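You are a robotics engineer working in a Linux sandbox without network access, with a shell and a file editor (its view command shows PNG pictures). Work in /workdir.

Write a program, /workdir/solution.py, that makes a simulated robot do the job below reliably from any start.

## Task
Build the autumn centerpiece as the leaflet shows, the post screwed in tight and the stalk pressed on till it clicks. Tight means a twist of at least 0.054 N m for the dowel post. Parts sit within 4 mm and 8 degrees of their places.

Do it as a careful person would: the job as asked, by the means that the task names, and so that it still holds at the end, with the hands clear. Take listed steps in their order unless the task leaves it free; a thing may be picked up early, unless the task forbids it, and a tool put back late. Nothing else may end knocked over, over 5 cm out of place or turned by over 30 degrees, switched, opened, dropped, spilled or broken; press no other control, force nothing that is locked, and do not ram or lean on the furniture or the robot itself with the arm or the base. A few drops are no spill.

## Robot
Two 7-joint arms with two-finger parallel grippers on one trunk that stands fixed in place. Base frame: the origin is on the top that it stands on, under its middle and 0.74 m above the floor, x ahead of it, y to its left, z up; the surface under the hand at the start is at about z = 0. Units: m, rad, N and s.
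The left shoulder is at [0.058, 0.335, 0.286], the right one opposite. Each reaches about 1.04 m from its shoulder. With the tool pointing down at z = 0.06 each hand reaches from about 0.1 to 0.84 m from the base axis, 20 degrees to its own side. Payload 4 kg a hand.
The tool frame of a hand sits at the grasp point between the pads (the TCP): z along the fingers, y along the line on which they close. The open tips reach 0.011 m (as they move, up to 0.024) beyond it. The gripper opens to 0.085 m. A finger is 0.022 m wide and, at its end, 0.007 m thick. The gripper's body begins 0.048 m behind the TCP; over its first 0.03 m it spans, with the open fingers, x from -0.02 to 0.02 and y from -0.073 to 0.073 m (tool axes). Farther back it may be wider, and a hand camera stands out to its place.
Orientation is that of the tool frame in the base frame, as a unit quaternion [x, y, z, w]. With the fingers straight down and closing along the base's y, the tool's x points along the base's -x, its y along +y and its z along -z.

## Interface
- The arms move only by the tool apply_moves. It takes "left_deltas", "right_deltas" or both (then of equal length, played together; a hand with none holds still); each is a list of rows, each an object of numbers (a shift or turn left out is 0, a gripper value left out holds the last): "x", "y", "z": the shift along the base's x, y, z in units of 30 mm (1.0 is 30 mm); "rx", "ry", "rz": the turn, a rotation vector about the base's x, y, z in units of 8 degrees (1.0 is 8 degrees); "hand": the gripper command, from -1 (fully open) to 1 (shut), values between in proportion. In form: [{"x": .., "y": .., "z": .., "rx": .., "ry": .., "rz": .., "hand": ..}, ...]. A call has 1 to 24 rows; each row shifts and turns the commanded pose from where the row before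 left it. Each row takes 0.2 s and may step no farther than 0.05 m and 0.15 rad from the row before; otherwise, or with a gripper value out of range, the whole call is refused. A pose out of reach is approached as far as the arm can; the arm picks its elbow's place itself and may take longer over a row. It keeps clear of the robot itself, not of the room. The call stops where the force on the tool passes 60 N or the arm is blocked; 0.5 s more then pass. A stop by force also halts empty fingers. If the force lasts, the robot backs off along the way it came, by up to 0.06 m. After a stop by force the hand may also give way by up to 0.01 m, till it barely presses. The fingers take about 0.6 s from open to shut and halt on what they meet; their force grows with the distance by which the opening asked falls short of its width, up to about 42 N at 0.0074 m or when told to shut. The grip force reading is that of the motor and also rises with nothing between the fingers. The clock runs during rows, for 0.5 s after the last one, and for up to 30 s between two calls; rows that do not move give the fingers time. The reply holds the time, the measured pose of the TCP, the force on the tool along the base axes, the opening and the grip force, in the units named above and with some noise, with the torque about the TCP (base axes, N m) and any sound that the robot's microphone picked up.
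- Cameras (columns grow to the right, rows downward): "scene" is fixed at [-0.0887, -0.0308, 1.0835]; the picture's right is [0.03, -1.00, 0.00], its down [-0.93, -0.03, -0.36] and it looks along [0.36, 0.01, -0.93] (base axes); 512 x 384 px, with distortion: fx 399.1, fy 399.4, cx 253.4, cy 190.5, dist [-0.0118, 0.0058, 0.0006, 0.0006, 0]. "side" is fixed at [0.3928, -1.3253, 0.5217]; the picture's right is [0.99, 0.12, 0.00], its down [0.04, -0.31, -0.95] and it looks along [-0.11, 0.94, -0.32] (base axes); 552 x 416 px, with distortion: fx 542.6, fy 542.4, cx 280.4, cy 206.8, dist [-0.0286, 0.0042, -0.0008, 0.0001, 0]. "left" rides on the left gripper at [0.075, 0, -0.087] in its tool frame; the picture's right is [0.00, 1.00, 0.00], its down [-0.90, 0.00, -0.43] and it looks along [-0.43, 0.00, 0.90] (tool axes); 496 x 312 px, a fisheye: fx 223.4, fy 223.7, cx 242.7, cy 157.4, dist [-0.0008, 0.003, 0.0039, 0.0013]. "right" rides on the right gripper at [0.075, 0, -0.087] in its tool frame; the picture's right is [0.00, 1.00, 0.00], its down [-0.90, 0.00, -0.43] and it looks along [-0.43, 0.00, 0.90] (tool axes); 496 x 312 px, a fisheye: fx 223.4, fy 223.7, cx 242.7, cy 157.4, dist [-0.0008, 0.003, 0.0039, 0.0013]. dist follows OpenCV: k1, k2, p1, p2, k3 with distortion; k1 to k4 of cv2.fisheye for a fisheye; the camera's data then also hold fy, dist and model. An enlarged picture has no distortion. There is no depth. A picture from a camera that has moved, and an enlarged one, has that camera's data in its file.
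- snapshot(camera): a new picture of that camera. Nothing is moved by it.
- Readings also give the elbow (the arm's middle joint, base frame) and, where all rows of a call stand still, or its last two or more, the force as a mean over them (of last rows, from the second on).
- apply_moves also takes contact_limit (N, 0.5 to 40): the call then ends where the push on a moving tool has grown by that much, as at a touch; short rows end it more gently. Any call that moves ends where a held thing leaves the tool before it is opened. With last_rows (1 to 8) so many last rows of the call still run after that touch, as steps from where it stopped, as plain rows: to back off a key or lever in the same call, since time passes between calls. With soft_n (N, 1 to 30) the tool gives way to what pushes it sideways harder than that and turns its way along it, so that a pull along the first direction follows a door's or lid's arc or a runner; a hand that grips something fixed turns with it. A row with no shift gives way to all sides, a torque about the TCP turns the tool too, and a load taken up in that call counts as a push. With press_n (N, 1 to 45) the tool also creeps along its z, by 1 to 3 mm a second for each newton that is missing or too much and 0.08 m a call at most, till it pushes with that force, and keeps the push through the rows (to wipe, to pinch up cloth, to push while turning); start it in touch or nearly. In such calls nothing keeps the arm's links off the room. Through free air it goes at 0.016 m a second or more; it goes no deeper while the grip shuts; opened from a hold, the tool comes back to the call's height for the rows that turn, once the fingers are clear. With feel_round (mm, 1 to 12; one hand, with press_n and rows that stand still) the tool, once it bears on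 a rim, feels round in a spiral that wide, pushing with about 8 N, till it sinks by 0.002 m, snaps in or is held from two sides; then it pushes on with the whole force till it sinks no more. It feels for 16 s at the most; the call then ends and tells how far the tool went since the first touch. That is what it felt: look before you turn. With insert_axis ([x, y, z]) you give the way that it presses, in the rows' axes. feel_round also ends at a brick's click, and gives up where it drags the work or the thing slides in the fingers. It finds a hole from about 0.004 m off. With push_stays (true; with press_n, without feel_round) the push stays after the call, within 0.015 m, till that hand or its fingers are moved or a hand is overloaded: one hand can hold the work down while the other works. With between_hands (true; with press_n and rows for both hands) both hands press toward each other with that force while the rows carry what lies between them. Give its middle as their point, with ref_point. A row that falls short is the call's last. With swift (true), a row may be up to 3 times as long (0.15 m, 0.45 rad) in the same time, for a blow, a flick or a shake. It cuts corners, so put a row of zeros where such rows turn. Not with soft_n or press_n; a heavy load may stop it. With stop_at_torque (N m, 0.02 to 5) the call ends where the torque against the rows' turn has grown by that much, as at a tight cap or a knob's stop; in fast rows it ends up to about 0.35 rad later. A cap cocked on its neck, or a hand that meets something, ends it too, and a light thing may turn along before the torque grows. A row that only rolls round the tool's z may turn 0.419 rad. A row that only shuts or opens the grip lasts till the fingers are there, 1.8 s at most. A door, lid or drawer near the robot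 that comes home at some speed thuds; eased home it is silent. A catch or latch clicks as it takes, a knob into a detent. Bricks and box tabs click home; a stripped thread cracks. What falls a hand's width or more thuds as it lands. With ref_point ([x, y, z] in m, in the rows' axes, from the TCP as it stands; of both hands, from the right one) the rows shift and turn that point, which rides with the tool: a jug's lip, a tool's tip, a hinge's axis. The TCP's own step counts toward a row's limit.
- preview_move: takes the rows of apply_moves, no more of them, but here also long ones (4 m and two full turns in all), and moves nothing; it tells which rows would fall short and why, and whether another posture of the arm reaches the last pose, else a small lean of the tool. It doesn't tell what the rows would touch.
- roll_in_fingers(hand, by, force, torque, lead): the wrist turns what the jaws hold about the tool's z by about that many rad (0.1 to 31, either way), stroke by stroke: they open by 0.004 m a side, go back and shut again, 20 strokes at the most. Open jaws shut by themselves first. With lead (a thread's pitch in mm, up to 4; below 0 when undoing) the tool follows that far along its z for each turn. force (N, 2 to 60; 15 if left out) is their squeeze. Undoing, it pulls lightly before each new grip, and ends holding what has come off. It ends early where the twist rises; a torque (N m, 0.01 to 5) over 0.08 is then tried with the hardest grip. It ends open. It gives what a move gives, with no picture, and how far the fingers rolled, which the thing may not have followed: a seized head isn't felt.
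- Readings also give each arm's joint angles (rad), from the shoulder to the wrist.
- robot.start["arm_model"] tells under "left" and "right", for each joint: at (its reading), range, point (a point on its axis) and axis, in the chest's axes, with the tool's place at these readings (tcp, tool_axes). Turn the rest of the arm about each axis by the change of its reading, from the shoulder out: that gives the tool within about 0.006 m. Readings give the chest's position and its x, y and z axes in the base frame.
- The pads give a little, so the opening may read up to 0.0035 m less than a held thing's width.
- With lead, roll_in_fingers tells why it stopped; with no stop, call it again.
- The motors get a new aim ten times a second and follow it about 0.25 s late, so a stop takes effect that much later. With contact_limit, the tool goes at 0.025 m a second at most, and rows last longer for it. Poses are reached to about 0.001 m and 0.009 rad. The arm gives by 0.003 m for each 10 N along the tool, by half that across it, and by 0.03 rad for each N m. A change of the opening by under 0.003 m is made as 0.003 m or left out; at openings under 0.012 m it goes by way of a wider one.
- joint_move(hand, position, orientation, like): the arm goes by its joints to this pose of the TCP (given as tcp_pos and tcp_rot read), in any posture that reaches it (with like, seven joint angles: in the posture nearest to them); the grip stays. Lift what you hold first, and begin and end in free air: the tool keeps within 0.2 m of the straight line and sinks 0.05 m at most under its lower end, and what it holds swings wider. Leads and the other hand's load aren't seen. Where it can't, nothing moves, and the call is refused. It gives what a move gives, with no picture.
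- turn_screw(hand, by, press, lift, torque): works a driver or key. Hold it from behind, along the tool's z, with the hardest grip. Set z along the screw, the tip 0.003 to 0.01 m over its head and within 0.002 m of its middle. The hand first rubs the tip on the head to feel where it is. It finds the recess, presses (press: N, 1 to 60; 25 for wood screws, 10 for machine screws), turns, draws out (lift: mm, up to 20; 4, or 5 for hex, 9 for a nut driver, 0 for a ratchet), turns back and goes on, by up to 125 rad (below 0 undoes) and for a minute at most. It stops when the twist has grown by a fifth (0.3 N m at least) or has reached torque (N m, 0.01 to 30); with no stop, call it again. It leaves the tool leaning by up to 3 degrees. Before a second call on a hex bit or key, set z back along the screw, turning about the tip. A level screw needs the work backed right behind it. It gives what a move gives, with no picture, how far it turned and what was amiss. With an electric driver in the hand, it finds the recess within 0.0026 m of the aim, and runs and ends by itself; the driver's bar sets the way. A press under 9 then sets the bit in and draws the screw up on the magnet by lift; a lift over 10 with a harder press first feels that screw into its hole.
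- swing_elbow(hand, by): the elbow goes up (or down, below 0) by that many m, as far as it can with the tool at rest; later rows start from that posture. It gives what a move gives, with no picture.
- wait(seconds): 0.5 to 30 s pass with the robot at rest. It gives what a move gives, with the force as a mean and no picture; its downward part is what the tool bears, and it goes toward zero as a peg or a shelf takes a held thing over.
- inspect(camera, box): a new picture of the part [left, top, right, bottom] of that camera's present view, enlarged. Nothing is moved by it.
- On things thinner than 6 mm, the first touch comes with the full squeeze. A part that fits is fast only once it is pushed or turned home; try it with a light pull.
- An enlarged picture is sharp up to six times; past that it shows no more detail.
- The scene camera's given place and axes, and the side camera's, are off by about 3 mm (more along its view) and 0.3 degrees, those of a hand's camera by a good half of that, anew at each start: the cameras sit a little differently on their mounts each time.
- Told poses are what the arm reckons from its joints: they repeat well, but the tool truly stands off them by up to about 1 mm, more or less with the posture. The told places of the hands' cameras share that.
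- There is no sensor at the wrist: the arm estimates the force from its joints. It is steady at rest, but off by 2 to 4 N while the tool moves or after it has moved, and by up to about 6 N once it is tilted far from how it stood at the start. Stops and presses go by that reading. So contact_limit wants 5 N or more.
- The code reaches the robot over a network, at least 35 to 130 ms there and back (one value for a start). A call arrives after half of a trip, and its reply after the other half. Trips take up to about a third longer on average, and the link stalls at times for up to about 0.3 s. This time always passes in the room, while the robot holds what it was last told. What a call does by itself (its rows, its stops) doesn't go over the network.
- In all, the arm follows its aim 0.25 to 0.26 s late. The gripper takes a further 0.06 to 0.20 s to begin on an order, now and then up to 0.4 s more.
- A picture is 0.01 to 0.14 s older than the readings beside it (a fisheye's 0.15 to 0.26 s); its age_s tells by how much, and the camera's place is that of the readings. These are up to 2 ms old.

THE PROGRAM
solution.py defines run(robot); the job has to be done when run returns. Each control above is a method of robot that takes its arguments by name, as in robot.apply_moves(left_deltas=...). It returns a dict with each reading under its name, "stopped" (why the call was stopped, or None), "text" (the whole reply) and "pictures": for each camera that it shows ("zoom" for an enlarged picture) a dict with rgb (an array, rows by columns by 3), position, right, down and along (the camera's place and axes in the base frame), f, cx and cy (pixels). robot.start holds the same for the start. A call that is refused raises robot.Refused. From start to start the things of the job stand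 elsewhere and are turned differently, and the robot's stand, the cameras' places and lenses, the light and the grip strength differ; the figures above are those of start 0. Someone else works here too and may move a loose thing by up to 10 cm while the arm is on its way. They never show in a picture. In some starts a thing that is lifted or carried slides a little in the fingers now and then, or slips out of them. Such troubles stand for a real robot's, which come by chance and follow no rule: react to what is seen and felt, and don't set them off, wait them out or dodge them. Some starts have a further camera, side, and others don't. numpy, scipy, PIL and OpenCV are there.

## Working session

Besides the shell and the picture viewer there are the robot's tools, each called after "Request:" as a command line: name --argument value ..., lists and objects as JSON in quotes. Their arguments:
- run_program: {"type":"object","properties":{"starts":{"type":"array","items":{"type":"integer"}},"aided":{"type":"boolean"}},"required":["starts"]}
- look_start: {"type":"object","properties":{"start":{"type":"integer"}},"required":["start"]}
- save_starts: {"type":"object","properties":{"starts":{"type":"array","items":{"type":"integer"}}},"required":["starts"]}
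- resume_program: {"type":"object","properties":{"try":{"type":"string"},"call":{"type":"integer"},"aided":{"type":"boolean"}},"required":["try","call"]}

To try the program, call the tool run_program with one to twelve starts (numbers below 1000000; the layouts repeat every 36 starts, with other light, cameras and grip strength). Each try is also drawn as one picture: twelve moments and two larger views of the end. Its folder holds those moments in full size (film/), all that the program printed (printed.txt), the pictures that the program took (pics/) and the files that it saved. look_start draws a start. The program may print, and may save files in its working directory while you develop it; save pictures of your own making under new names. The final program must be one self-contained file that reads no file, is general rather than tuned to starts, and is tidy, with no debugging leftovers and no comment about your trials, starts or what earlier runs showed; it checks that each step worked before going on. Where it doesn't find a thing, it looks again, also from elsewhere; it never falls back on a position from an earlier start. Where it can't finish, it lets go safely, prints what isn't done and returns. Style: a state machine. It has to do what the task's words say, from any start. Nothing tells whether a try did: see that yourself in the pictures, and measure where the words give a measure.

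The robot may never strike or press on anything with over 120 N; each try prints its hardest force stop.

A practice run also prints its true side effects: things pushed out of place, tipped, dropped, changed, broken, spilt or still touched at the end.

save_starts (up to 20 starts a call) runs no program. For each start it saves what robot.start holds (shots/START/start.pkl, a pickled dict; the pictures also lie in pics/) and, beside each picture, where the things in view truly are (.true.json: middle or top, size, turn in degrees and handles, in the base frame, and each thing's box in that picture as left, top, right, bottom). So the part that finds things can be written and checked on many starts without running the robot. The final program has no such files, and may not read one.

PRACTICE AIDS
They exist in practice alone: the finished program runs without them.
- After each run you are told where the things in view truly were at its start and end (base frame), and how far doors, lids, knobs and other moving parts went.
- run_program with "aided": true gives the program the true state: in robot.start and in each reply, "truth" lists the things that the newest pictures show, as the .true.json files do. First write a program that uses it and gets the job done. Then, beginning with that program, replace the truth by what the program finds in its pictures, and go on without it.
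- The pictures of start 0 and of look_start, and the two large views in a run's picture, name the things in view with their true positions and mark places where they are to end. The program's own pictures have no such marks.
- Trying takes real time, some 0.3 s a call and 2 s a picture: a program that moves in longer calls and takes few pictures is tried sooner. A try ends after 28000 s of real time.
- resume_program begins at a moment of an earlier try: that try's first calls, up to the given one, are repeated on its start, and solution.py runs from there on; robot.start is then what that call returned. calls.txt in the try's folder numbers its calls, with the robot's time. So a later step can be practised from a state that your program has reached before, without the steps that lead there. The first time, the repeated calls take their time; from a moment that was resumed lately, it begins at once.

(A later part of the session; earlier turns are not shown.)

```bash
cd /workdir; cat src/g_job.py
```

```text
# ---------------------------------------------------------------- the job

@dataclass
class Step:
    kind: Kind
    hole: str
    foot: float     # the height of its foot when it sits
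    guide: Kind     # what it goes into or onto

    @property
    def name(self):
        return f'{self.kind.name} at {self.hole}'

    @property
    def mouth(self):
        """The height of its foot when it begins to enter."""
        return {PLANK: 0.031, POST: 0.159, HOLDER: 0.053}[self.guide]

    def seat(self, room):
        return room.plank @ Pose([HOLES[self.hole][0] * MM, HOLES[self.hole][1] * MM, self.foot])


STEPS = [Step(kind, hole, foot * MM, guide) for kind, hole, foot, guide in (
    (POST, 'post', 21, PLANK), (LARGE_LEAF, 'post', 31, POST), (ORANGE, 'post', 36, POST),
    (SMALL_LEAF, 'post', 78, POST), (LILAC, 'post', 83, POST), (CREAM, 'post', 118, POST), (STALK, 'post', 146, POST),
    (CONE, 'cone left', 14, PLANK), (CONE, 'cone right', 14, PLANK),
    (HOLDER, 'holder left', 21, PLANK), (HOLDER, 'holder right', 21, PLANK),
    (YELLOW, 'dahlia middle', 15, PLANK), (RED, 'dahlia left', 15, PLANK), (PINK, 'dahlia right', 15, PLANK),
    (CANDLE, 'holder left', 35, HOLDER), (CANDLE, 'holder right', 35, HOLDER))]
TRIES = 14                       # troubles that one step may run into
CAUGHT, ENTERED = 0.001, 0.005   # how deep a part is in its hole's chamfer, and in the hole
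NUDGES = [(0.0, 0.0)] * 2 + [radius * heading(np.array(angle * DEG))[:2] for radius, angles in
                             ((1.5 * MM, (0, 180, 60, 240, 120, 300)), (3 * MM, (0, 180, 90, 270))) for angle in angles]


class PlankMoved(Trouble):
    """What a part is to enter wasn't seen at its place."""


class PartMoved(Trouble):
    """A part wasn't seen between the open fingers."""


class Builder:
    """The state machine. Each state is a method that does its part and returns the next state."""

    def __init__(self, robot):
        self.robot, self.room = robot, Room()
        self.left, self.right = Arm(robot, 'left'), Arm(robot, 'right')
        self.left.other, self.right.other = self.right, self.left
        self.arm = self.right
        self.todo, self.random = list(STEPS), np.random.default_rng(0)
        self.trouble, self.troubles = None, 0      # the last one, and how many there were in this step
        self.part = None             # the loose part that is next
        self.steady = False          # whether a second close look found it unmoved
        self.last_seen = None        # the point from which it went missing
        self.views = []              # close pictures of it, later of where it is to go
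        self.rim_offset = 0.0        # how much higher than it is the hand's camera sees that place
        self.pick = self.place = None
        self.stopover = None         # where it is to be set down first, if anywhere
        self.regrip_at = 0           # the count of troubles at which the present grip is given up
        self.doubted = []            # steps whose parts may have been disturbed since

    def run(self):
        state = self.calibrate
        while state is not None and self.troubles <= 2 * TRIES:
            try:
                state = state()
            except (Trouble, ValueError, self.robot.Refused) as trouble:
                print(f'{state.__name__}: {trouble}')
                self.trouble, self.troubles = trouble, self.troubles + 1
                state = self.recover if self.troubles < 2 * TRIES else self.abandon
        for step in self.todo:
            print(f'not done: {step.name}')

    @property
    def step(self):
        return self.todo[0]

    @property
    def seat(self):
        return self.stopover or self.step.seat(self.room)

    # ------------------------------------------------------------ states that find things

    def calibrate(self):
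        for arm in (self.left, self.right):
            arm.calibrate()
        return self.survey

    def survey(self):
        """Finds the trays, the plank, the leaflet and the parts from high above."""
        room, shots = self.room, {self.left: [], self.right: []}
        for arm, y in ((self.right, -0.33), (self.left, 0.03), (self.left, 0.24), (self.right, -0.12)):
            shots[arm] += self.look_down(arm, y)
        for arm, beyond, covered in ((self.left, 0.09, 0.34), (self.right, -0.17, 0.38)):
            y = find_tray(arm.side, shots[self.left] + shots[self.right]).pose.p[1] + beyond
            if abs(y) > covered:
                shots[arm] += self.look_down(arm, y)
        pictures = shots[self.left] + shots[self.right]
        for arm in shots:
            arm.cast = colour_cast(find_tray(arm.side, pictures).pose, shots[arm])
            for picture in shots[arm]:
                picture.recast(arm.cast)
        trays, plank = {arm.side: find_tray(arm.side, pictures) for arm in shots}, find_plank(pictures)
        if plank.score < SEEN or min(found.score for found in trays.values()) < SEEN - 0.15:
            raise Trouble('the plank or a tray was not found')
        room.trays, room.plank = {side: found.pose for side, found in trays.items()}, plank.pose
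        room.leaflet = find_leaflet(room, pictures)
        take_stock(self.missing(), pictures, room)
        self.park(self.left)
        return self.choose

    def resurvey(self):
        """Finds the plank anew when a hole or the post wasn't where it should be."""
        room, arm = self.room, self.arm
        pictures = [picture for by in (-0.12, 0.04) for picture in self.look_down(arm, room.plank.p[1] + by * arm.sign)]
        found = find_plank(pictures)
        if found.score > SEEN:
            reversed_ = found.pose.axes[:, 0] @ room.plank.axes[:, 0] < 0
            room.move_plank(found.pose @ Pose([0, 0, 0], spin(np.pi * reversed_ * UP)))
        return self.carry

    def choose(self):
        """Picks the part for the next step; of two alike, the one on the side of its hole."""
        if not self.todo:
            return self.finish
        self.stopover = None
        candidates = [part for part in self.room.loose if part.kind is self.step.kind]
        if not candidates:
            return self.search
        if self.part not in candidates:
            sides = [step.seat(self.room).p[1] for step in self.todo if step.kind is self.step.kind]
            self.part = max(candidates, key=lambda part: (sides[0] - np.mean(sides)) * part.middle[1])
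        return self.locate

    def search(self):
        """Looks for a missing part from one place after another."""
        start = self.seat.p if self.last_seen is None else self.last_seen
        points = [np.array([x, y, 0.02]) for x in (0.1, 0.3, 0.5) for y in np.arange(-0.65, 0.5, 0.22)]
        for point in sorted([np.r_[start[:2], 0.02]] + points, key=lambda point: np.linalg.norm((point - start)[:2])):
            viewpoint = self.viewpoint(point, 0.36, np.roll([0, 15, 30], -self.troubles) * DEG)
            if viewpoint is not None:
                self.arm.travel(viewpoint, self.room, OPEN)
                self.keep_track(self.arm.look(point, 0.25))
                if any(part.kind is self.step.kind for part in self.room.loose):
                    return self.choose
        self.room.mirages.clear()
        raise Trouble(f'the {self.step.kind.name} is nowhere to be seen')

    def locate(self):
        """Takes the part's exact pose from two close looks."""
        room, part, kind = self.room, self.part, self.part.kind
        point, former = part.pose.out(kind.bulk), replace(part)
        self.views = self.look_twice(part)
        fits = self.seen_near(part, [best_fit(kind, [part.pose], self.views, room)])
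        if fits:
            best = max(fits, key=likelihood)
            if best.pose.axis[2] < 0.995:
                best = max(best, best_fit(kind, lookalikes(kind, best.pose), self.views, room), key=likelihood)
            part.pose = best.pose
            self.steady = isinstance(self.trouble, PartMoved) and overlap(part, former, 0.002)
        else:
            room.loose.remove(part)
            room.mirages.append(part)
            self.last_seen = point
        take_stock(self.missing(), self.views, room)
        self.keep_track(self.arm.look(point, 0.2))
        if part not in room.loose:
            raise Trouble(f'the {kind.name} is not where it was')
        return self.plan

    def plan(self):
        """Chooses an arm and a grip that bring the part to its seat, or else to where a better grip is to be had."""
        room, part, seat = self.room, self.part, self.seat
        arms = (self.arm.other, self.arm) if self.troubles % 4 == 3 else (self.arm, self.arm.other)
        good = grips_of(part.kind)
        for arm in arms:
            if self.adopt(arm, plans(arm, room, part, seat, pick_options(arm, room, part, good)), 12):
                return self.grasp
        picks = {arm: list(pick_options(arm, room, part, grips_of(part.kind, awkward=True))) for arm in arms}
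        for limit in (18 + 3 * self.troubles, np.inf):
            for arm in arms:
                direct = [ways for ways in picks[arm] if ways[0].grip.width == part.kind.width]
                if self.adopt(arm, plans(arm, room, part, seat, direct), limit):
                    return self.grasp
            for arm in arms:
                places = stopovers(arm, room, part)
                for stopover in self.random.permutation(places) if self.troubles > 1 else places:
                    ways = [way for way in plans(arm, room, part, stopover, picks[arm][:12]) if way.cost < 2 * limit]
                    rested = Part(part.kind, stopover)
                    onward = (plans(hand, room, rested, seat, pick_options(hand, room, rested, good)) for hand in arms)
                    if ways and (limit == np.inf or any(more and more[0].cost < 12 for more in onward)):
                        if self.adopt(arm, ways, np.inf):
                            self.stopover = stopover
                            return self.grasp
        return self.drag

    # ------------------------------------------------------------ states that move parts

    def drag(self):
        """Gets a part on which no grip can be had out of its tight spot."""
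        room, part = self.room, self.part
        strokes = [(start.cost + 2 * self.troubles * self.random.random(), arm, start, way)
                   for arm in (self.left, self.right) for start, way in drags(arm, room, part)]
        for _, arm, start, way in sorted(strokes, key=lambda stroke: stroke[0])[:8]:
            self.use(arm)
            arm.set_fingers(start.opening)
            if arm.reaches(room, start.pose):
                arm.travel(arm.clear_of(room, start.pose), room)
                arm.go(start.pose, contact_limit=TOUCH)
                arm.set_fingers(0)
                arm.slide(start.pose.shifted(DRAG * way + 0.001 * UP), contact_limit=PUSH)
                arm.set_fingers(start.opening)
                self.doubt_neighbours(part)
                part.pose = part.pose.shifted(arm.pose.p - start.pose.p)
                break
        raise Trouble(f'the {part.kind.name} lay where it could not be gripped')

    def grasp(self):
        arm, part, kind, pick, point = self.arm, self.part, self.part.kind, self.pick.pose, self.pick.grip.point
        away = unit(UP - pick.axes[:, 1] * pick.axes[2, 1])
        height = max(prism[-1] for prism in part_prisms(part)) - pick.out(hand_balls(OPEN)[:, :3])[:, 2].min()
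        arm.travel(pick.shifted(max(height + 0.015, 0.03) * away), self.room, self.pick.opening)
        view, blockers = arm.look(part.middle, kind.size + 0.012), self.room.blockers(kind, part.pose.out(kind.bulk))
        if self.room.in_view(part, view) > 0.4 and not self.steady:
            now = fit_part(kind, part.pose, freedom((3, 3, 0.7)), [view], blockers=blockers)
            if now.score < SEEN - 0.1 or np.linalg.norm(now.pose.p - part.pose.p) > 0.004:
                raise PartMoved(f'the {kind.name} has moved')
            motions = 0.25 * resting_freedom(kind, part.pose)
            pose = fit_part(kind, part.pose, motions, self.views + [view], blockers=blockers).pose
            pick, part.pose = pick.shifted(pose.out(point) - part.pose.out(point)), pose
        arm.go(pick.shifted(0.014 * away), contact_limit=TOUCH)
        arm.go(pick.shifted(pick.p + 0.014 * away - arm.pose.p), contact_limit=TOUCH)
        tips = pick.out(hand_balls(self.pick.grip.width, tips_only=True)[:, :3])
        spare = (tips[:, 2] - self.room.floor(tips)).min() - 0.0005
        if 0.001 < spare < 0.004:           # a low part is taken as deep as the floor allows
            arm.slide(arm.aim.raised(-spare), contact_limit=TOUCH)
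        arm.set_fingers(0)
        if not self.holds_it():
            arm.set_fingers(self.pick.opening)
            raise Trouble(f'the fingers missed the {kind.name}')
        inside = arm.pose.inverse() @ part.pose
        arm.load = Part(kind, inside.shifted([0, -inside.out(point)[1], 0]))
        self.room.loose.remove(part)
        self.regrip_at = self.troubles + 3
        self.doubt_neighbours(part)
        if kind in (POST, STALK) and self.at_seat(part) and self.stopover is None:
            return self.lower if kind is POST else self.press
        arm.go(arm.aim.raised(0.035), 0.01)
        self.see_load(anew=True)
        return self.carry

    def carry(self):
        """Brings the part over its place and, on the way, takes two looks at what it is to enter."""
        arm, room = self.arm, self.room
        self.choose_place()
        if self.stopover is not None:
            arm.travel(arm.clear_of(room, self.place.pose.raised(0.02)), room)
            self.see_load(anew=True)
            return self.set_down
        self.views = []
        for side in (1, -1):
            for peek in peeks(arm, room, self.entry().raised(0.02), self.mouth(), side)[:9:2]:
                if arm.reaches(room, peek):
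                    arm.travel(peek, room)
                    self.views.append(arm.look(self.mouth(), 0.07))
                    break
        self.see_guide(4)
        self.see_load(anew=True)
        self.choose_place()
        arm.travel(arm.clear_of(room, self.entry().raised(0.014), 0.003), room)
        arm.go(self.entry().raised(0.014), contact_limit=TOUCH)
        return self.insert

    def insert(self):
        """Feels for the hole; where the part does not enter it looks again and tries a little to one side."""
        arm, step = self.arm, self.step
        arm.clicks = 0
        self.views.append(self.see_load())
        self.see_guide(1.5)
        for along, across in NUDGES:
            entry = self.entry()
            if np.linalg.norm(rotvec(entry.axes @ self.place.pose.axes.T)) > 6 * DEG:
                raise Trouble(f'the {step.kind.name} has turned in the fingers')
            sideways = unit(entry.axes[:, 1] * [1, 1, 0])
            entry = arm.dock(entry.shifted(across * sideways + along * np.cross(UP, sideways)), 0.01, arm.load.pose.p)
< truncated lines 290-323 >
...s else (20, 15, 0.07)
            reply = arm.call('roll_in_fingers', hand=arm.side, by=by, force=force, torque=torque, lead=1.0)
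            stops = stops + 1 if 'twist' in (reply['stopped'] or '') else 0
            if stops == 2:
                return self.release
        raise Trouble('the post does not get tight')

    def press(self):
        """Presses the stalk on till it clicks."""
        arm = self.arm
        for force in (22, 30, 38):
            if not arm.clicks:
                self.push(arm.aim.raised(self.step.foot - 0.012 - arm.held().pose.p[2]), 0.002, force)
        if not arm.clicks:
            raise Trouble('the stalk does not click')
        return self.release

    def release(self):
        """The post and the stalk were checked by their twist and click; the others get a look."""
        self.let_go(Part(self.step.kind, self.seat))
        return self.done if self.step.kind in (POST, STALK) else self.check

    def check(self):
        """Looks whether the part sits where it should; in doubt, twice more and for any pose that fits better."""
        room, kind = self.room, self.step.kind
        part = self.part = Part(kind, self.seat)
        room.loose.append(part)
        found = self.see_seated(part, [self.arm.look(part.middle, kind.size + 0.015)], 1)
        if found.support < SEEN or not sits(found, part):
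            self.views = self.look_twice(part)
            found = self.see_seated(part, self.views, 1)
            rivals = self.seen_near(part, [self.see_seated(part, self.views, 4)])
            found = max([found] + [rival for rival in rivals if rival.support > found.support + 0.1], key=likelihood)
        if not sits(found, part):
            raise Trouble(f'the {kind.name} does not sit')
        room.loose.remove(part)
        return self.done

    def done(self):
        self.room.built.append(Part(self.step.kind, self.seat))
        self.todo.pop(0)
        self.trouble, self.troubles, self.last_seen = None, 0, None
        return self.review if self.doubted else self.choose

    def review(self):
        """Takes up a finished step again, to check it."""
        self.todo.insert(0, self.doubted.pop())
        seated = Part(self.step.kind, self.seat)
        self.room.built = [part for part in self.room.built if not overlap(part, seated, 0.001)]
        return self.check

    def set_down(self):
        """Stands or lays the part on its stopover."""
        self.choose_place()
        self.push(self.place.pose.raised(-0.006 if self.place.drop == 0 else 0.0), 0.004, TOUCH)
        return self.leave

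    def leave(self):
        """Lets go of the part where it rests, to take it anew."""
        self.part = self.arm.held()
        self.let_go(self.part)
        self.room.loose.append(self.part)
        self.troubles += 1
        return self.choose if self.troubles <= TRIES else self.finish

    def recover(self):
        """Gets the hand clear after a trouble, and takes up the step again or gives up."""
        arm, room = self.arm, self.room
        arm.call('wait', seconds=1.0)
        lost = arm.load is not None and not self.holds_it()
        if lost:
            self.last_seen, arm.load = arm.held().middle, None
        arm.slide(arm.clear_of(room, arm.pose), 0.015)
        if room.plank is None:
            return self.survey if self.troubles <= TRIES else None
        for hand in (arm, arm.other):
            if hand.tangled():
                hand.unwind(room.parking(hand).raised(0.09))
        if self.troubles > TRIES:
            self.stopover = arm.load and self.resting_place()
            return self.finish if arm.load is None else self.carry
        if lost and self.stopover is None and np.linalg.norm((self.last_seen - self.seat.p)[:2]) < 0.01:
            if self.step.kind not in (POST, STALK):
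                return self.check
            room.loose.append(Part(self.step.kind, self.seat.raised(0.003)))
        if arm.load is None:
            return self.choose
        if self.troubles >= self.regrip_at and self.stopover is None:
            self.stopover = self.resting_place()
        return self.resurvey if isinstance(self.trouble, PlankMoved) else self.carry

    def finish(self):
        for arm in (self.arm, self.arm.other):
            self.park(arm)

    def abandon(self):
        """The last resort: lowers what the hand holds till it rests, lets go and draws back."""
        arm = self.arm
        if arm.load is not None:
            arm.slide(arm.aim.raised(-arm.held().middle[2]), 0.005, contact_limit=TOUCH)
            arm.set_fingers(min(arm.width + 0.012, OPEN))
            arm.slide(arm.aim.raised(0.1))

    # ------------------------------------------------------------ what the states share

    def missing(self):
        """The kinds still to be built that are neither known to lie somewhere nor in the hand."""
        kinds = [step.kind for step in self.todo]
        for part in self.room.loose + [self.arm.load] * (self.arm.load is not None):
            if part.kind in kinds:
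                kinds.remove(part.kind)
        return kinds

    def doubt_neighbours(self, part):
        """What is built right beside a part may be pulled along with it."""
        tops = {step.hole: step for step in STEPS
                if step not in self.todo and step.hole not in ('post', self.step.hole)}
        for step in tops.values():
            reach = step.kind.size + part.kind.size + 0.02
            if step not in self.doubted and overlap(part, Part(step.kind, step.seat(self.room)), reach):
                self.doubted.append(step)

    def keep_track(self, picture):
        """Forgets loose parts that are gone from where the picture shows their places, and looks for missing ones."""
        room = self.room
        for part in list(room.loose):
            if room.in_view(part, picture) > 0.9 and fill_of(part, [picture]) < 0.15:
                if fit_resting(part.kind, part.pose, freedom((2, 2, 2)), [picture], room).support < 0.8:
                    room.loose.remove(part)
        take_stock(self.missing(), [picture], room)

    def seen_near(self, part, fits):
        """Of these fits and new ones, those near a part that both close pictures bear out, by colour or by edges."""
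        kind, kept = part.kind, []
        for found in fits + sightings(kind, self.views, self.room, 2, stereo=True):
            seen = Part(kind, found.pose)
            fill = min(fill_of(seen, [view]) for view in self.views)
            borne_out = found.weakest + 0.6 * fill > SEEN - 0.05 and (fill > 0.3 or found.weakest > 0.85)
            if borne_out and found.score > SEEN and overlap(seen, part, 0.04):
                kept.append(found)
        return kept

    def look_down(self, arm, y):
        axes = tool_axes(arm.sign * 90 * DEG, -9 * DEG)
        x = 0.31 - 0.03 * (self.troubles % 3)
        arm.travel(Pose([x, y, 0.47] - axes @ arm.mount.p, axes), self.room)
        return arm.look_wide()

    def look_twice(self, part):
        """Two close pictures of a part from a stride apart."""
        point, views = part.pose.out(part.kind.bulk), []
        leans = np.array([30, 15, 42, 0]) * DEG
        viewpoint = (self.viewpoint(point, 0.18 + part.kind.size, leans, STRIDE, part)
                     or self.viewpoint(point, 0.28 + part.kind.size, leans, STRIDE, part))
        if viewpoint is None:
            raise Trouble(f'there is no place from which to look at the {part.kind.name}')
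        for side in (1, -1):
            self.arm.travel(viewpoint.shifted(side * STRIDE * viewpoint.axes[:, 1]), self.room, OPEN)
            views.append(self.arm.look(point, part.kind.size + 0.018))
        return views

    def park(self, arm):
        if np.linalg.norm(arm.pose.p - self.room.parking(arm).p) > 0.01:
            arm.travel(self.room.parking(arm), self.room)

    def use(self, arm):
        if arm is not self.arm:
            self.park(self.arm)
            self.arm = arm

    def viewpoint(self, point, distance, leans, stride=0.0, subject=None):
        """A pose from which to look at a point, for the arm on that side if it can."""
        on_left = point[1] > np.mean([tray.p[1] for tray in self.room.trays.values()])
        for arm in (self.left, self.right) if on_left else (self.right, self.left):
            for pose in viewpoints(arm, self.room, point, distance, leans, stride, subject):
                self.use(arm)
                first, second = (pose.shifted(side * stride * pose.axes[:, 1]) for side in (1, -1))
                if arm.reaches(self.room, first, second):
                    return pose
        return None

    def adopt(self, arm, ways, limit):
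        """Takes the best plan within a cost that the arm can follow; after troubles it varies its choice."""
        ways = sorted((way for way in ways if way.cost < limit),
                      key=lambda way: way.cost + max(self.troubles - 1, 0) * self.random.random())
        for way in ways[:3] + ways[3::4][:8]:
            self.use(arm)
            if arm.reaches(self.room, way.pick.pose) and arm.reaches(self.room, way.pick.pose, way.place.pose):
                self.pick, self.place = way.pick, way.place
                return True
        return False

    def places_for(self, seat):
        """The ways to hold the hand at a seat, for the way that the part now lies in it."""
        grip = replace(self.pick.grip, pose=self.arm.load.pose.inverse())
        return place_options(self.arm, self.room, self.arm.load.kind, grip, seat, gap=-0.0015)

    def choose_place(self):
        arm, former = self.arm, self.place.pose
        options = self.places_for(self.seat)
        options.sort(key=lambda option: option.cost + 3 * np.linalg.norm(rotvec(option.pose.axes @ former.axes.T)))
        for option in options[:3] + options[3::5][:6]:
            if arm.reaches(self.room, option.pose):
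                self.place = option
                return
        self.stopover = self.resting_place()
        raise Trouble(f'the {arm.load.kind.name} cannot be brought to its place in this grip')

    def resting_place(self):
        """Where to set the held part down; failing all else, just as it hangs in fingers that point down."""
        arm, room = self.arm, self.room
        hanging = [arm.clear_of(room, Pose(place, tool_axes(yaw)), 0.002) @ arm.load.pose
                   for place in free_places(arm, room, None, 3) for yaw in np.arange(4) * np.pi / 2]
        for poses in (stopovers(arm, room, arm.held(), anyhow=True), hanging):
            poses = [pose for pose in poses if self.places_for(pose)]
            if poses:
                return poses[0] if self.stopover is None else poses[self.random.integers(len(poses))]
        raise Trouble(f'there is no place to set the {arm.load.kind.name} down')

    def mouth(self):
        return np.r_[self.seat.p[:2], self.step.mouth]

    def depth(self):
        """How far the held part has entered."""
        return self.step.mouth - self.arm.held().pose.p[2]

    def entry(self):
        """The tool's pose at which the held part stands upright with its foot at the mouth."""
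        load = self.arm.load.pose
        axes = leaning(self.place.pose.axes @ load.axis).T @ self.place.pose.axes
        return Pose(self.mouth() - axes @ load.p, axes)

    def at_seat(self, part):
        off = self.seat.into(part.pose.p)
        return np.hypot(*off[:2]) < 0.004 and off[2] < 0.009 and part.pose.axis[2] > np.cos(8 * DEG)

    def holds_it(self):
        return abs(self.arm.width - self.pick.grip.width) < 0.0065

    def push(self, target, step, force):
        """Moves the held part toward a target. Returns whether it met that force on the way."""
        reply = self.arm.slide(target, step, contact_limit=force)
        if not self.holds_it() or 'left the tool' in (reply['stopped'] or ''):
            raise Trouble(f'the {self.arm.load.kind.name} has slipped')
        return bool(reply['stopped'])

    def see_load(self, standing=False, anew=False):
        """Looks how the part lies in the fingers; it may be known to stand on its hole's rim. Returns the picture."""
        arm, kind = self.arm, self.arm.load.kind
        view = arm.look(arm.held().middle, kind.size + 0.02)
        guess = view.tool @ arm.load.pose
        if standing:
            guess = guess.raised(self.step.mouth + self.rim_offset - guess.p[2])
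            best = fit_held(kind, guess, view, self.room, 0.8, 0.3, 4)
        else:
            best = find_held(kind, guess, view, self.room, anew and not kind.flat)
        if best.support > 0.5:
            arm.load.pose = view.tool.inverse() @ best.pose
        elif not standing:
            raise Trouble(f'the {kind.name} is not seen in the fingers')
        return view

    def see_guide(self, doubt):
        """Finds what the part is to enter in the close pictures, and moves the plank's pose along with it."""
        room, kind, mouth = self.room, self.step.guide, self.mouth()
        guides = [part for part in room.built + room.boards() if part.kind is kind]
        guide = min(guides, key=lambda part: np.linalg.norm(part.middle - mouth))
        motions = freedom((doubt, doubt, 0.8), (0, 0, 0.25 * doubt * kind.flat))
        views = self.views[:2] + self.views[2:][-1:]
        found = fit_part(kind, guide.pose, motions, views, mouth, self.blockers(guide), 1.5)
        hidden = found.pose is guide.pose
        if found.support < 0.5 and not hidden:
            raise PlankMoved(f'the {kind.name} is not where it was')
        self.rim_offset = found.pose.p[2] - guide.pose.p[2]
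        room.move_plank(found.pose @ guide.pose.inverse() @ room.plank)

    def blockers(self, subject):
        return [part for part in self.room.built + [Part(PLANK, self.room.plank)] if part.kind is not subject.kind]

    def see_seated(self, part, views, doubt):
        motions = doubt * freedom((1.2, 1.2, 2), (1.5, 1.5, 2 * part.kind.flat))
        return fit_part(part.kind, part.pose, motions, views, blockers=self.blockers(part))

    def let_go(self, part):
        """Opens and lifts the fingers straight off the part."""
        arm = self.arm
        arm.set_fingers(max(self.place.opening, min(arm.width + 0.008, OPEN)))
        arm.load = None
        lowest = arm.pose.out(hand_balls(OPEN)[:, :3])[:, 2].min()
        top = max([prism[-1] for prism in part_prisms(part)] + [self.step.mouth * (self.stopover is None)])
        arm.go(arm.aim.raised(max(top + 0.015 - lowest, 0.03)), 0.015)


def sits(found, part):
    """Whether a fit shows a part on its seat, upright and, if it is a leaf, lengthwise."""
    off = found.pose.out(part.kind.bulk) - part.pose.out(part.kind.bulk)
    lengthwise = abs(found.pose.axes[:, 0] @ part.pose.axes[:, 0]) if part.kind.flat else 1
    return (found.score > SEEN and np.linalg.norm(off[:2]) < 0.005 and abs(off[2]) < 0.004
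            and min(found.pose.axis[2], lengthwise) > np.cos(7 * DEG))


def run(robot):
    Builder(robot).run()
```

```bash
cd /workdir; sed -n 286,328p src/g_job.py; cat src/f_plan.py
```

```text
            if np.linalg.norm(rotvec(entry.axes @ self.place.pose.axes.T)) > 6 * DEG:
                raise Trouble(f'the {step.kind.name} has turned in the fingers')
            sideways = unit(entry.axes[:, 1] * [1, 1, 0])
            entry = arm.dock(entry.shifted(across * sideways + along * np.cross(UP, sideways)), 0.01, arm.load.pose.p)
            for force in (TOUCH, PUSH, FIRM) if step.kind.peg else (PUSH,):     # harder only once a peg has caught
                self.push(entry.raised(-0.009), 0.0015, force)
                if not CAUGHT < self.depth() < ENTERED:
                    break
            if self.depth() >= ENTERED:
                return self.press if step.kind is STALK else self.lower
            standing = step.guide is not POST and self.depth() < CAUGHT
            if not standing:
                arm.go(arm.aim.raised(0.008))
            self.views.append(self.see_load(standing))
            self.see_guide(1.5)
            if standing:
                arm.go(arm.aim.raised(0.008))
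        raise Trouble(f'the {step.kind.name} does not go in')

    def lower(self):
        """Guides the part down till it sits. On the post it may slide the last bit by itself."""
        arm, step, drop = self.arm, self.step, self.place.drop
        for gap, pace in ((0.004, 0.005), (-0.004 if step.kind.enters and not drop else 0.0, 0.002)):
            down = step.foot + drop + gap - arm.held().pose.p[2]
            if down < -0.001 and self.push(arm.aim.raised(down), pace, PUSH):
                break
        if arm.held().pose.p[2] > step.foot + (0.025 if step.guide is POST else drop + 0.0055):
            self.see_load(standing=step.guide is not POST)
            raise Trouble(f'the {step.kind.name} sticks on its way down')
        if step.kind is not POST:
            return self.release
        return self.screw if arm.pose.axis[2] < -np.cos(3 * DEG) else self.leave

    def screw(self):
        """Turns the post in till the twist holds twice in a row."""
        arm, stops = self.arm, 0
        for _ in range(8):
            by, force, torque = (2, 25, 0.08) if stops else (20, 15, 0.07)
            reply = arm.call('roll_in_fingers', hand=arm.side, by=by, force=force, torque=torque, lead=1.0)
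            stops = stops + 1 if 'twist' in (reply['stopped'] or '') else 0
            if stops == 2:
                return self.release
        raise Trouble('the post does not get tight')


# ---------------------------------------------------------------- choosing viewpoints and grips

STRIDE = 0.045          # to either side, between two looks at one thing
DRAG = 0.05             # how far a part is dragged out of a tight spot
ALL_TILTS = np.array([0, 20, -20, 45, -45, 60, -60, 75, -75, 90, -90, 105, -105, 120, -120, 135, -135]) * DEG


@dataclass(eq=False)
class Grip:
    price: float
    pose: Pose             # of the tool in the part's frame
    width: float           # between the pads
    span: float            # that the fingers have to pass
    point: np.ndarray      # of the part's axis, midway between the pads


@dataclass
class Option:
    """A pose of the tool that is free and within reach."""
    cost: float
    pose: Pose
    opening: float = OPEN
    drop: float = 0.0      # how far over its seat the part is let go
    grip: Grip = None


@dataclass
class Plan:
    cost: float
    pick: Option
    place: Option


def nearby(prisms, point, reach=0.35):
    return prisms[[beside(point, obstacle) < reach for obstacle in prisms]]


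def crowding(arm, room, balls, places, axes, prisms, gap=0.0005):
    """For each pose, a cost for narrow gaps and strained postures; infinite where the hand doesn't fit."""
    lifted = np.c_[places[:, :2], np.maximum(places[:, 2] + 0.04, np.minimum(places[:, 2] + 0.1, 0.26))]
    cost = arm.posture(places, axes).strain(room) + arm.posture(lifted, axes).strain(room)
    able = np.isfinite(cost)
    if able.any():
        gaps = clearances(*placed_balls(balls, places[able], axes[able]), prisms)
        cost[able] += np.where(gaps.min(1) < gap, np.inf, 3 * np.exp(-np.maximum(gaps, 0) / 0.004).sum(1))
    return cost


def options_of(costs, places, axes, **details):
    return [Option(costs[i], Pose(places[i], axes[i]), **details) for i in np.flatnonzero(np.isfinite(costs))]


def distinct(options, count):
    """The cheapest options that differ in their direction."""
    kept = []
    for option in sorted(options, key=lambda option: option.cost):
        if len(kept) < count and all(option.pose.axes[:, 1] @ other.pose.axes[:, 1] < 0.9 for other in kept):
            kept.append(option)
    return kept


def viewpoints(arm, room, point, distance, leans, stride=0.0, subject=None):
    """Tool poses from which the camera sees a point, also from a stride to either side, best first."""
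    yaws, options = np.arange(0, 360, 15) * DEG, []
    prisms, balls = nearby(room.obstacles(), point, 0.5), arm.balls()
    others = [part for part in room.loose + room.built
              if part is not subject and np.linalg.norm(part.middle - point) < 0.2]
    around = point + 0.018 * heading(np.arange(6) * 60 * DEG)
    for rank, lean in enumerate(leans):
        axes = tool_axes(yaws, lean - 15 * DEG)
        eyes = point - distance * (heading(yaws) * np.sin(lean) - UP * np.cos(lean))
        places = eyes - axes @ arm.mount.p
        costs = 0.7 * rank + 0.1 * abs(arm.posture(places, axes).twist - arm.joints[6])
        for step in {-stride, stride}:
            costs += crowding(arm, room, balls, places + step * axes[..., 1], axes, prisms, gap=0.02)
            for i in np.flatnonzero(np.isfinite(costs)):
                eye = eyes[i] + step * axes[i, :, 1]
                costs[i] += 5 * room.hidden(eye, point) + 4 * sum(part.covers(eye, around).mean() for part in others)
        options += options_of(costs, places, axes)
    return [option.pose for option in distinct(options, 6)]


def peeks(arm, room, pose, point, side):
    """Tool poses to one side of the given one from which a loaded hand sees round a point, best first."""
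    across = unit(pose.axes[:, 1] * [1, 1, 0])
    around = np.vstack([point + radius * heading(np.arange(8) * 45 * DEG) - depth * UP
                        for radius, depth in ((0.007, 0.0), (0.007, 0.012), (0.015, 0.0), (0.025, 0.0))])
    others = [part for part in room.built if np.linalg.norm((part.middle - point)[:2]) > 0.01]
    options = []
    for aside in (0.03, 0.045, 0.06):
        for ahead in (0.0, 0.025, -0.025, 0.05, -0.05, 0.075, -0.075):
            peek = arm.clear_of(room, pose.shifted(side * aside * across + ahead * np.cross(UP, across)))
            seen = arm.would_see(peek, around)
            for part in others:
                seen &= ~part.covers(peek.out(arm.mount.p), around)
            cost = 4 * np.linalg.norm(peek.p - pose.p) - 6 * min(aside, STRIDE) - 2 * seen.mean()
            options.append(Option(cost + 0.3 * arm.posture(peek.p, peek.axes).strain(room), peek))
    return [option.pose for option in sorted(options, key=lambda option: option.cost) if np.isfinite(option.cost)]


def turns_of(kind):
    """The turns about its axis that leave a part looking the same."""
    return spin(np.multiply.outer([0, np.pi] if kind.flat else np.arange(0, 360, 7.5) * DEG, UP))


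def grips_of(kind, awkward=False):
    """The grips on a kind, cheapest first. Awkward ones hold it at any tilt, off its middle or by its ends."""
    sides = (kind.width, kind.width if kind.flat else 2 * kind.radius, kind.grip_at * UP)
    holds = [(0.3 * rank, tool_axes(0.0, tilt), *sides) for rank, tilt in enumerate(kind.tilts)]
    if awkward:
        holds += [(5.0, tool_axes(0.0, tilt), *sides) for tilt in ALL_TILTS if tilt not in kind.tilts]
    if awkward and not kind.flat and kind.height < 0.045:
        ends = (kind.height, kind.height + 0.002, kind.height / 2 * UP)
        holds += [(5.0, spin([turn, 0, 0]), *ends) for turn in (np.pi / 2, -np.pi / 2)]
    grips = []
    for price, axes, width, span, point in holds:
        for depth in {kind.grip_depth, min(kind.grip_depth, 0.004), 0.0015, -0.002 if awkward else 0.0015}:
            for slide in (0.0, 0.006, -0.006, 0.011, -0.011) if awkward else (0.0,):
                place = point + axes @ [slide, 0, depth - fingertip(width)]
                cost = price + 3 * (1 - depth / kind.grip_depth) + 4 * (depth < 0) + 400 * abs(slide)
                grips.append(Grip(cost, Pose(place, axes), width, span, point))
    return sorted(grips, key=lambda grip: grip.price)


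def tool_poses(kind, pose, grip):
    """Places and axes of the tool for a grip on a part, all round it."""
    frames = pose.axes @ turns_of(kind)
    return pose.p + frames @ grip.pose.p, frames @ grip.pose.axes


def pick_options(arm, room, part, grips):
    """For each grip that can be had on a part, a few ways to take it."""
    prisms = nearby(room.obstacles(without=part), part.middle)
    for grip in grips:
        places, axes = tool_poses(part.kind, part.pose, grip)
        able = (abs(axes[:, 2, 1]) < 0.27) & (axes[:, 2, 2] < -0.5)
        places, axes, options = places[able], axes[able], []
        for spare, price in ((0.005, 1.5), (0.009, 0.5), (0.016, 0.0)):
            if len(places):
                opening = min(grip.span + spare, OPEN)
                balls = np.vstack([hand_balls(opening), hand_balls(grip.width, tips_only=True)])
                costs = crowding(arm, room, balls, places, axes, prisms) + grip.price + price + 4 * abs(axes[:, 2, 1])
                options += options_of(costs, places, axes, opening=opening, grip=grip)
                places, axes = places[np.isfinite(costs)], axes[np.isfinite(costs)]
        if options:
            yield distinct(options, 4)


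def place_options(arm, room, kind, grip, seat, without=None, gap=0.0005):
    """The ways to hold a part at a seat. Rings may be let go high up, and pegs once they are half in."""
    places, axes = tool_poses(kind, seat, grip)
    opening = min(grip.span + 0.008, OPEN)
    balls = np.vstack([hand_balls(grip.width), hand_balls(opening)])
    prisms = nearby(room.obstacles(without), seat.p)
    highest, price = (kind.enters / 2, 600) if kind.enters else (0.012, 150)
    options = []
    for drop in (0.0,) if kind in (POST, STALK) else np.arange(0, highest + 0.001, 0.004):
        costs = crowding(arm, room, balls, places + drop * UP, axes, prisms, gap) + price * drop
        options += options_of(costs, places + drop * UP, axes, opening=opening, drop=drop)
    return options


def plans(arm, room, part, seat, ways_to_pick):
    """Ways to take a part to a seat in one grip, best first."""
    found = []
    for picks in ways_to_pick:
        for place in distinct(place_options(arm, room, part.kind, picks[0].grip, seat, part), 4):
            for pick in picks:
                twists = [arm.posture(option.pose.p, option.pose.axes).twist for option in (pick, place)]
                found.append(Plan(pick.cost + place.cost + 0.03 * abs(twists[0] - twists[1]), pick, place))
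        if len(found) > 12 and min(plan.cost for plan in found) < picks[0].grip.price + 1:
            break
    return sorted(found, key=lambda plan: plan.cost)


def ways_out(arm, room, part, prisms):
    """(cost, way): the level directions in which a part can slide, and how cramped it would lie then."""
    body, walls = part_balls(part), prisms[prisms[:, -1] > room.floor(part.middle) + 0.003]
    for way in heading(np.arange(0, 360, 20) * DEG):
        gaps = clearances(body[:, :3] + np.linspace(0 * way, DRAG * way, 6)[:, None], body[:, 3], walls)
        if gaps.min() > min(gaps[0].min(), 0) - 0.002:
            distance = np.linalg.norm((part.middle + DRAG * way - arm.shoulder)[:2])
            yield 5 * np.exp(-gaps[-1] / 0.02).sum() + 40 * abs(distance - 0.38), way


def drags(arm, room, part):
    """(option, way): the fingers pinch a part anyhow and drag it that way, or push it there shut."""
    bulk, prisms = part.pose.out(part.kind.bulk), nearby(room.obstacles(without=part), part.middle)
    skin, ways = part.pose.out(part.kind.skin) - bulk, sorted(ways_out(arm, room, part, prisms), key=lambda way: way[0])
    low = np.r_[bulk[:2], room.floor(bulk) + max(0.3 * (bulk[2] - room.floor(bulk)), 0.0015)]
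    holds = []
    for yaw in np.arange(0, 360, 15) * DEG:
        across = np.cross(UP, heading(yaw))
        first, last = np.sort(skin @ across)[[0, -1]]
        if last - first + 0.01 < OPEN:
            holds.append((0, yaw, last - first + 0.01, low + (first + last) / 2 * across, ways[:4]))
    for cramped, way in ways:
        behind, yaw = low + ((skin @ way).min() - 0.015) * way, np.arctan2(way[1], way[0])
        holds += [(8, yaw + turn, 0.0, behind, [(cramped, way)]) for turn in np.arange(4) * np.pi / 2]
    tilts, asides = (grid.ravel() for grid in np.meshgrid(np.arange(-45, 60, 15) * DEG, (0, 0.007, -0.007)))
    for price, yaw, opening, point, onward in holds:
        axes, balls = np.array([tool_axes(yaw, tilt) for tilt in tilts]), hand_balls(opening)
        tips = axes @ hand_balls(max(opening - 0.012, 0), tips_only=True)[:, :3].T
        places = point + np.outer(asides, heading(yaw)) - np.c_[tips[:, :2].mean(2), tips[:, 2].min(1)]
        costs = crowding(arm, room, balls, places, axes, prisms) + price + 300 * abs(asides)
        for start in distinct(options_of(costs, places, axes, opening=opening), 1):
            for cramped, way in onward:
                stroke = start.pose.p + np.linspace(0 * way, DRAG * way, 5)
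                if np.isfinite(crowding(arm, room, balls, stroke, np.array([start.pose.axes] * 5), prisms)).all():
                    yield replace(start, cost=start.cost + cramped), way


def free_places(arm, room, without, count):
    """The roomiest places on the table or a tray within the arm's easy reach."""
    xs, ys = np.meshgrid(np.arange(0.14, 0.5, 0.02), np.arange(-0.5, 0.5, 0.02))
    points = np.c_[xs.ravel(), ys.ravel(), np.zeros(xs.size)]
    room_around = np.full(len(points), 0.1)
    for obstacle in room.obstacles(without)[1:]:
        side = beside(points, obstacle)
        room_around = np.minimum(room_around, 2 * abs(side) if obstacle[-1] <= TRAY.height else side)
    between = (points[:, 1] < room.trays['left'].p[1] + 0.1) & (points[:, 1] > room.trays['right'].p[1] - 0.1)
    distance = np.linalg.norm((points - arm.shoulder)[:, :2], axis=1)
    worth = np.where(between, room_around - 0.15 * abs(distance - 0.38), -1)
    places = []
    for point in points[np.argsort(-worth)]:
        if len(places) < count and all(np.linalg.norm(point[:2] - other[:2]) > 0.08 for other in places):
            places.append(point + room.floor(point) * UP)
    return places


def stopovers(arm, room, part, anyhow=False):
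    """Poses in which a part may be set down to be taken with a better grip; if need be, ones in which it tips over."""
    kind, places = part.kind, free_places(arm, room, part, 3)
    if kind.flat:
        risers = [riser for riser in room.risers()
                  if all(np.linalg.norm(other.middle - riser.p) > 0.06 for other in room.loose if other is not part)]
        return risers + [Pose(place + 0.012 * UP, spin(yaw * UP))
                         for place in places * anyhow for yaw in (0, np.pi / 2)]
    poses = [Pose(place) for place in places] if kind.profile[0, 1] > 0.007 else []
    for lean in [kind.rests[1]] * int(kind.rests[1] > 60 * DEG) + [40 * DEG, 135 * DEG] * anyhow:
        for place in places:
            for yaw in np.arange(0, 360, 60) * DEG:
                axes = spin(yaw * UP) @ spin([0, lean, 0])
                poses.append(Pose(place + kind.depth_under(lean) * UP - axes @ kind.bulk, axes))
    return poses
```

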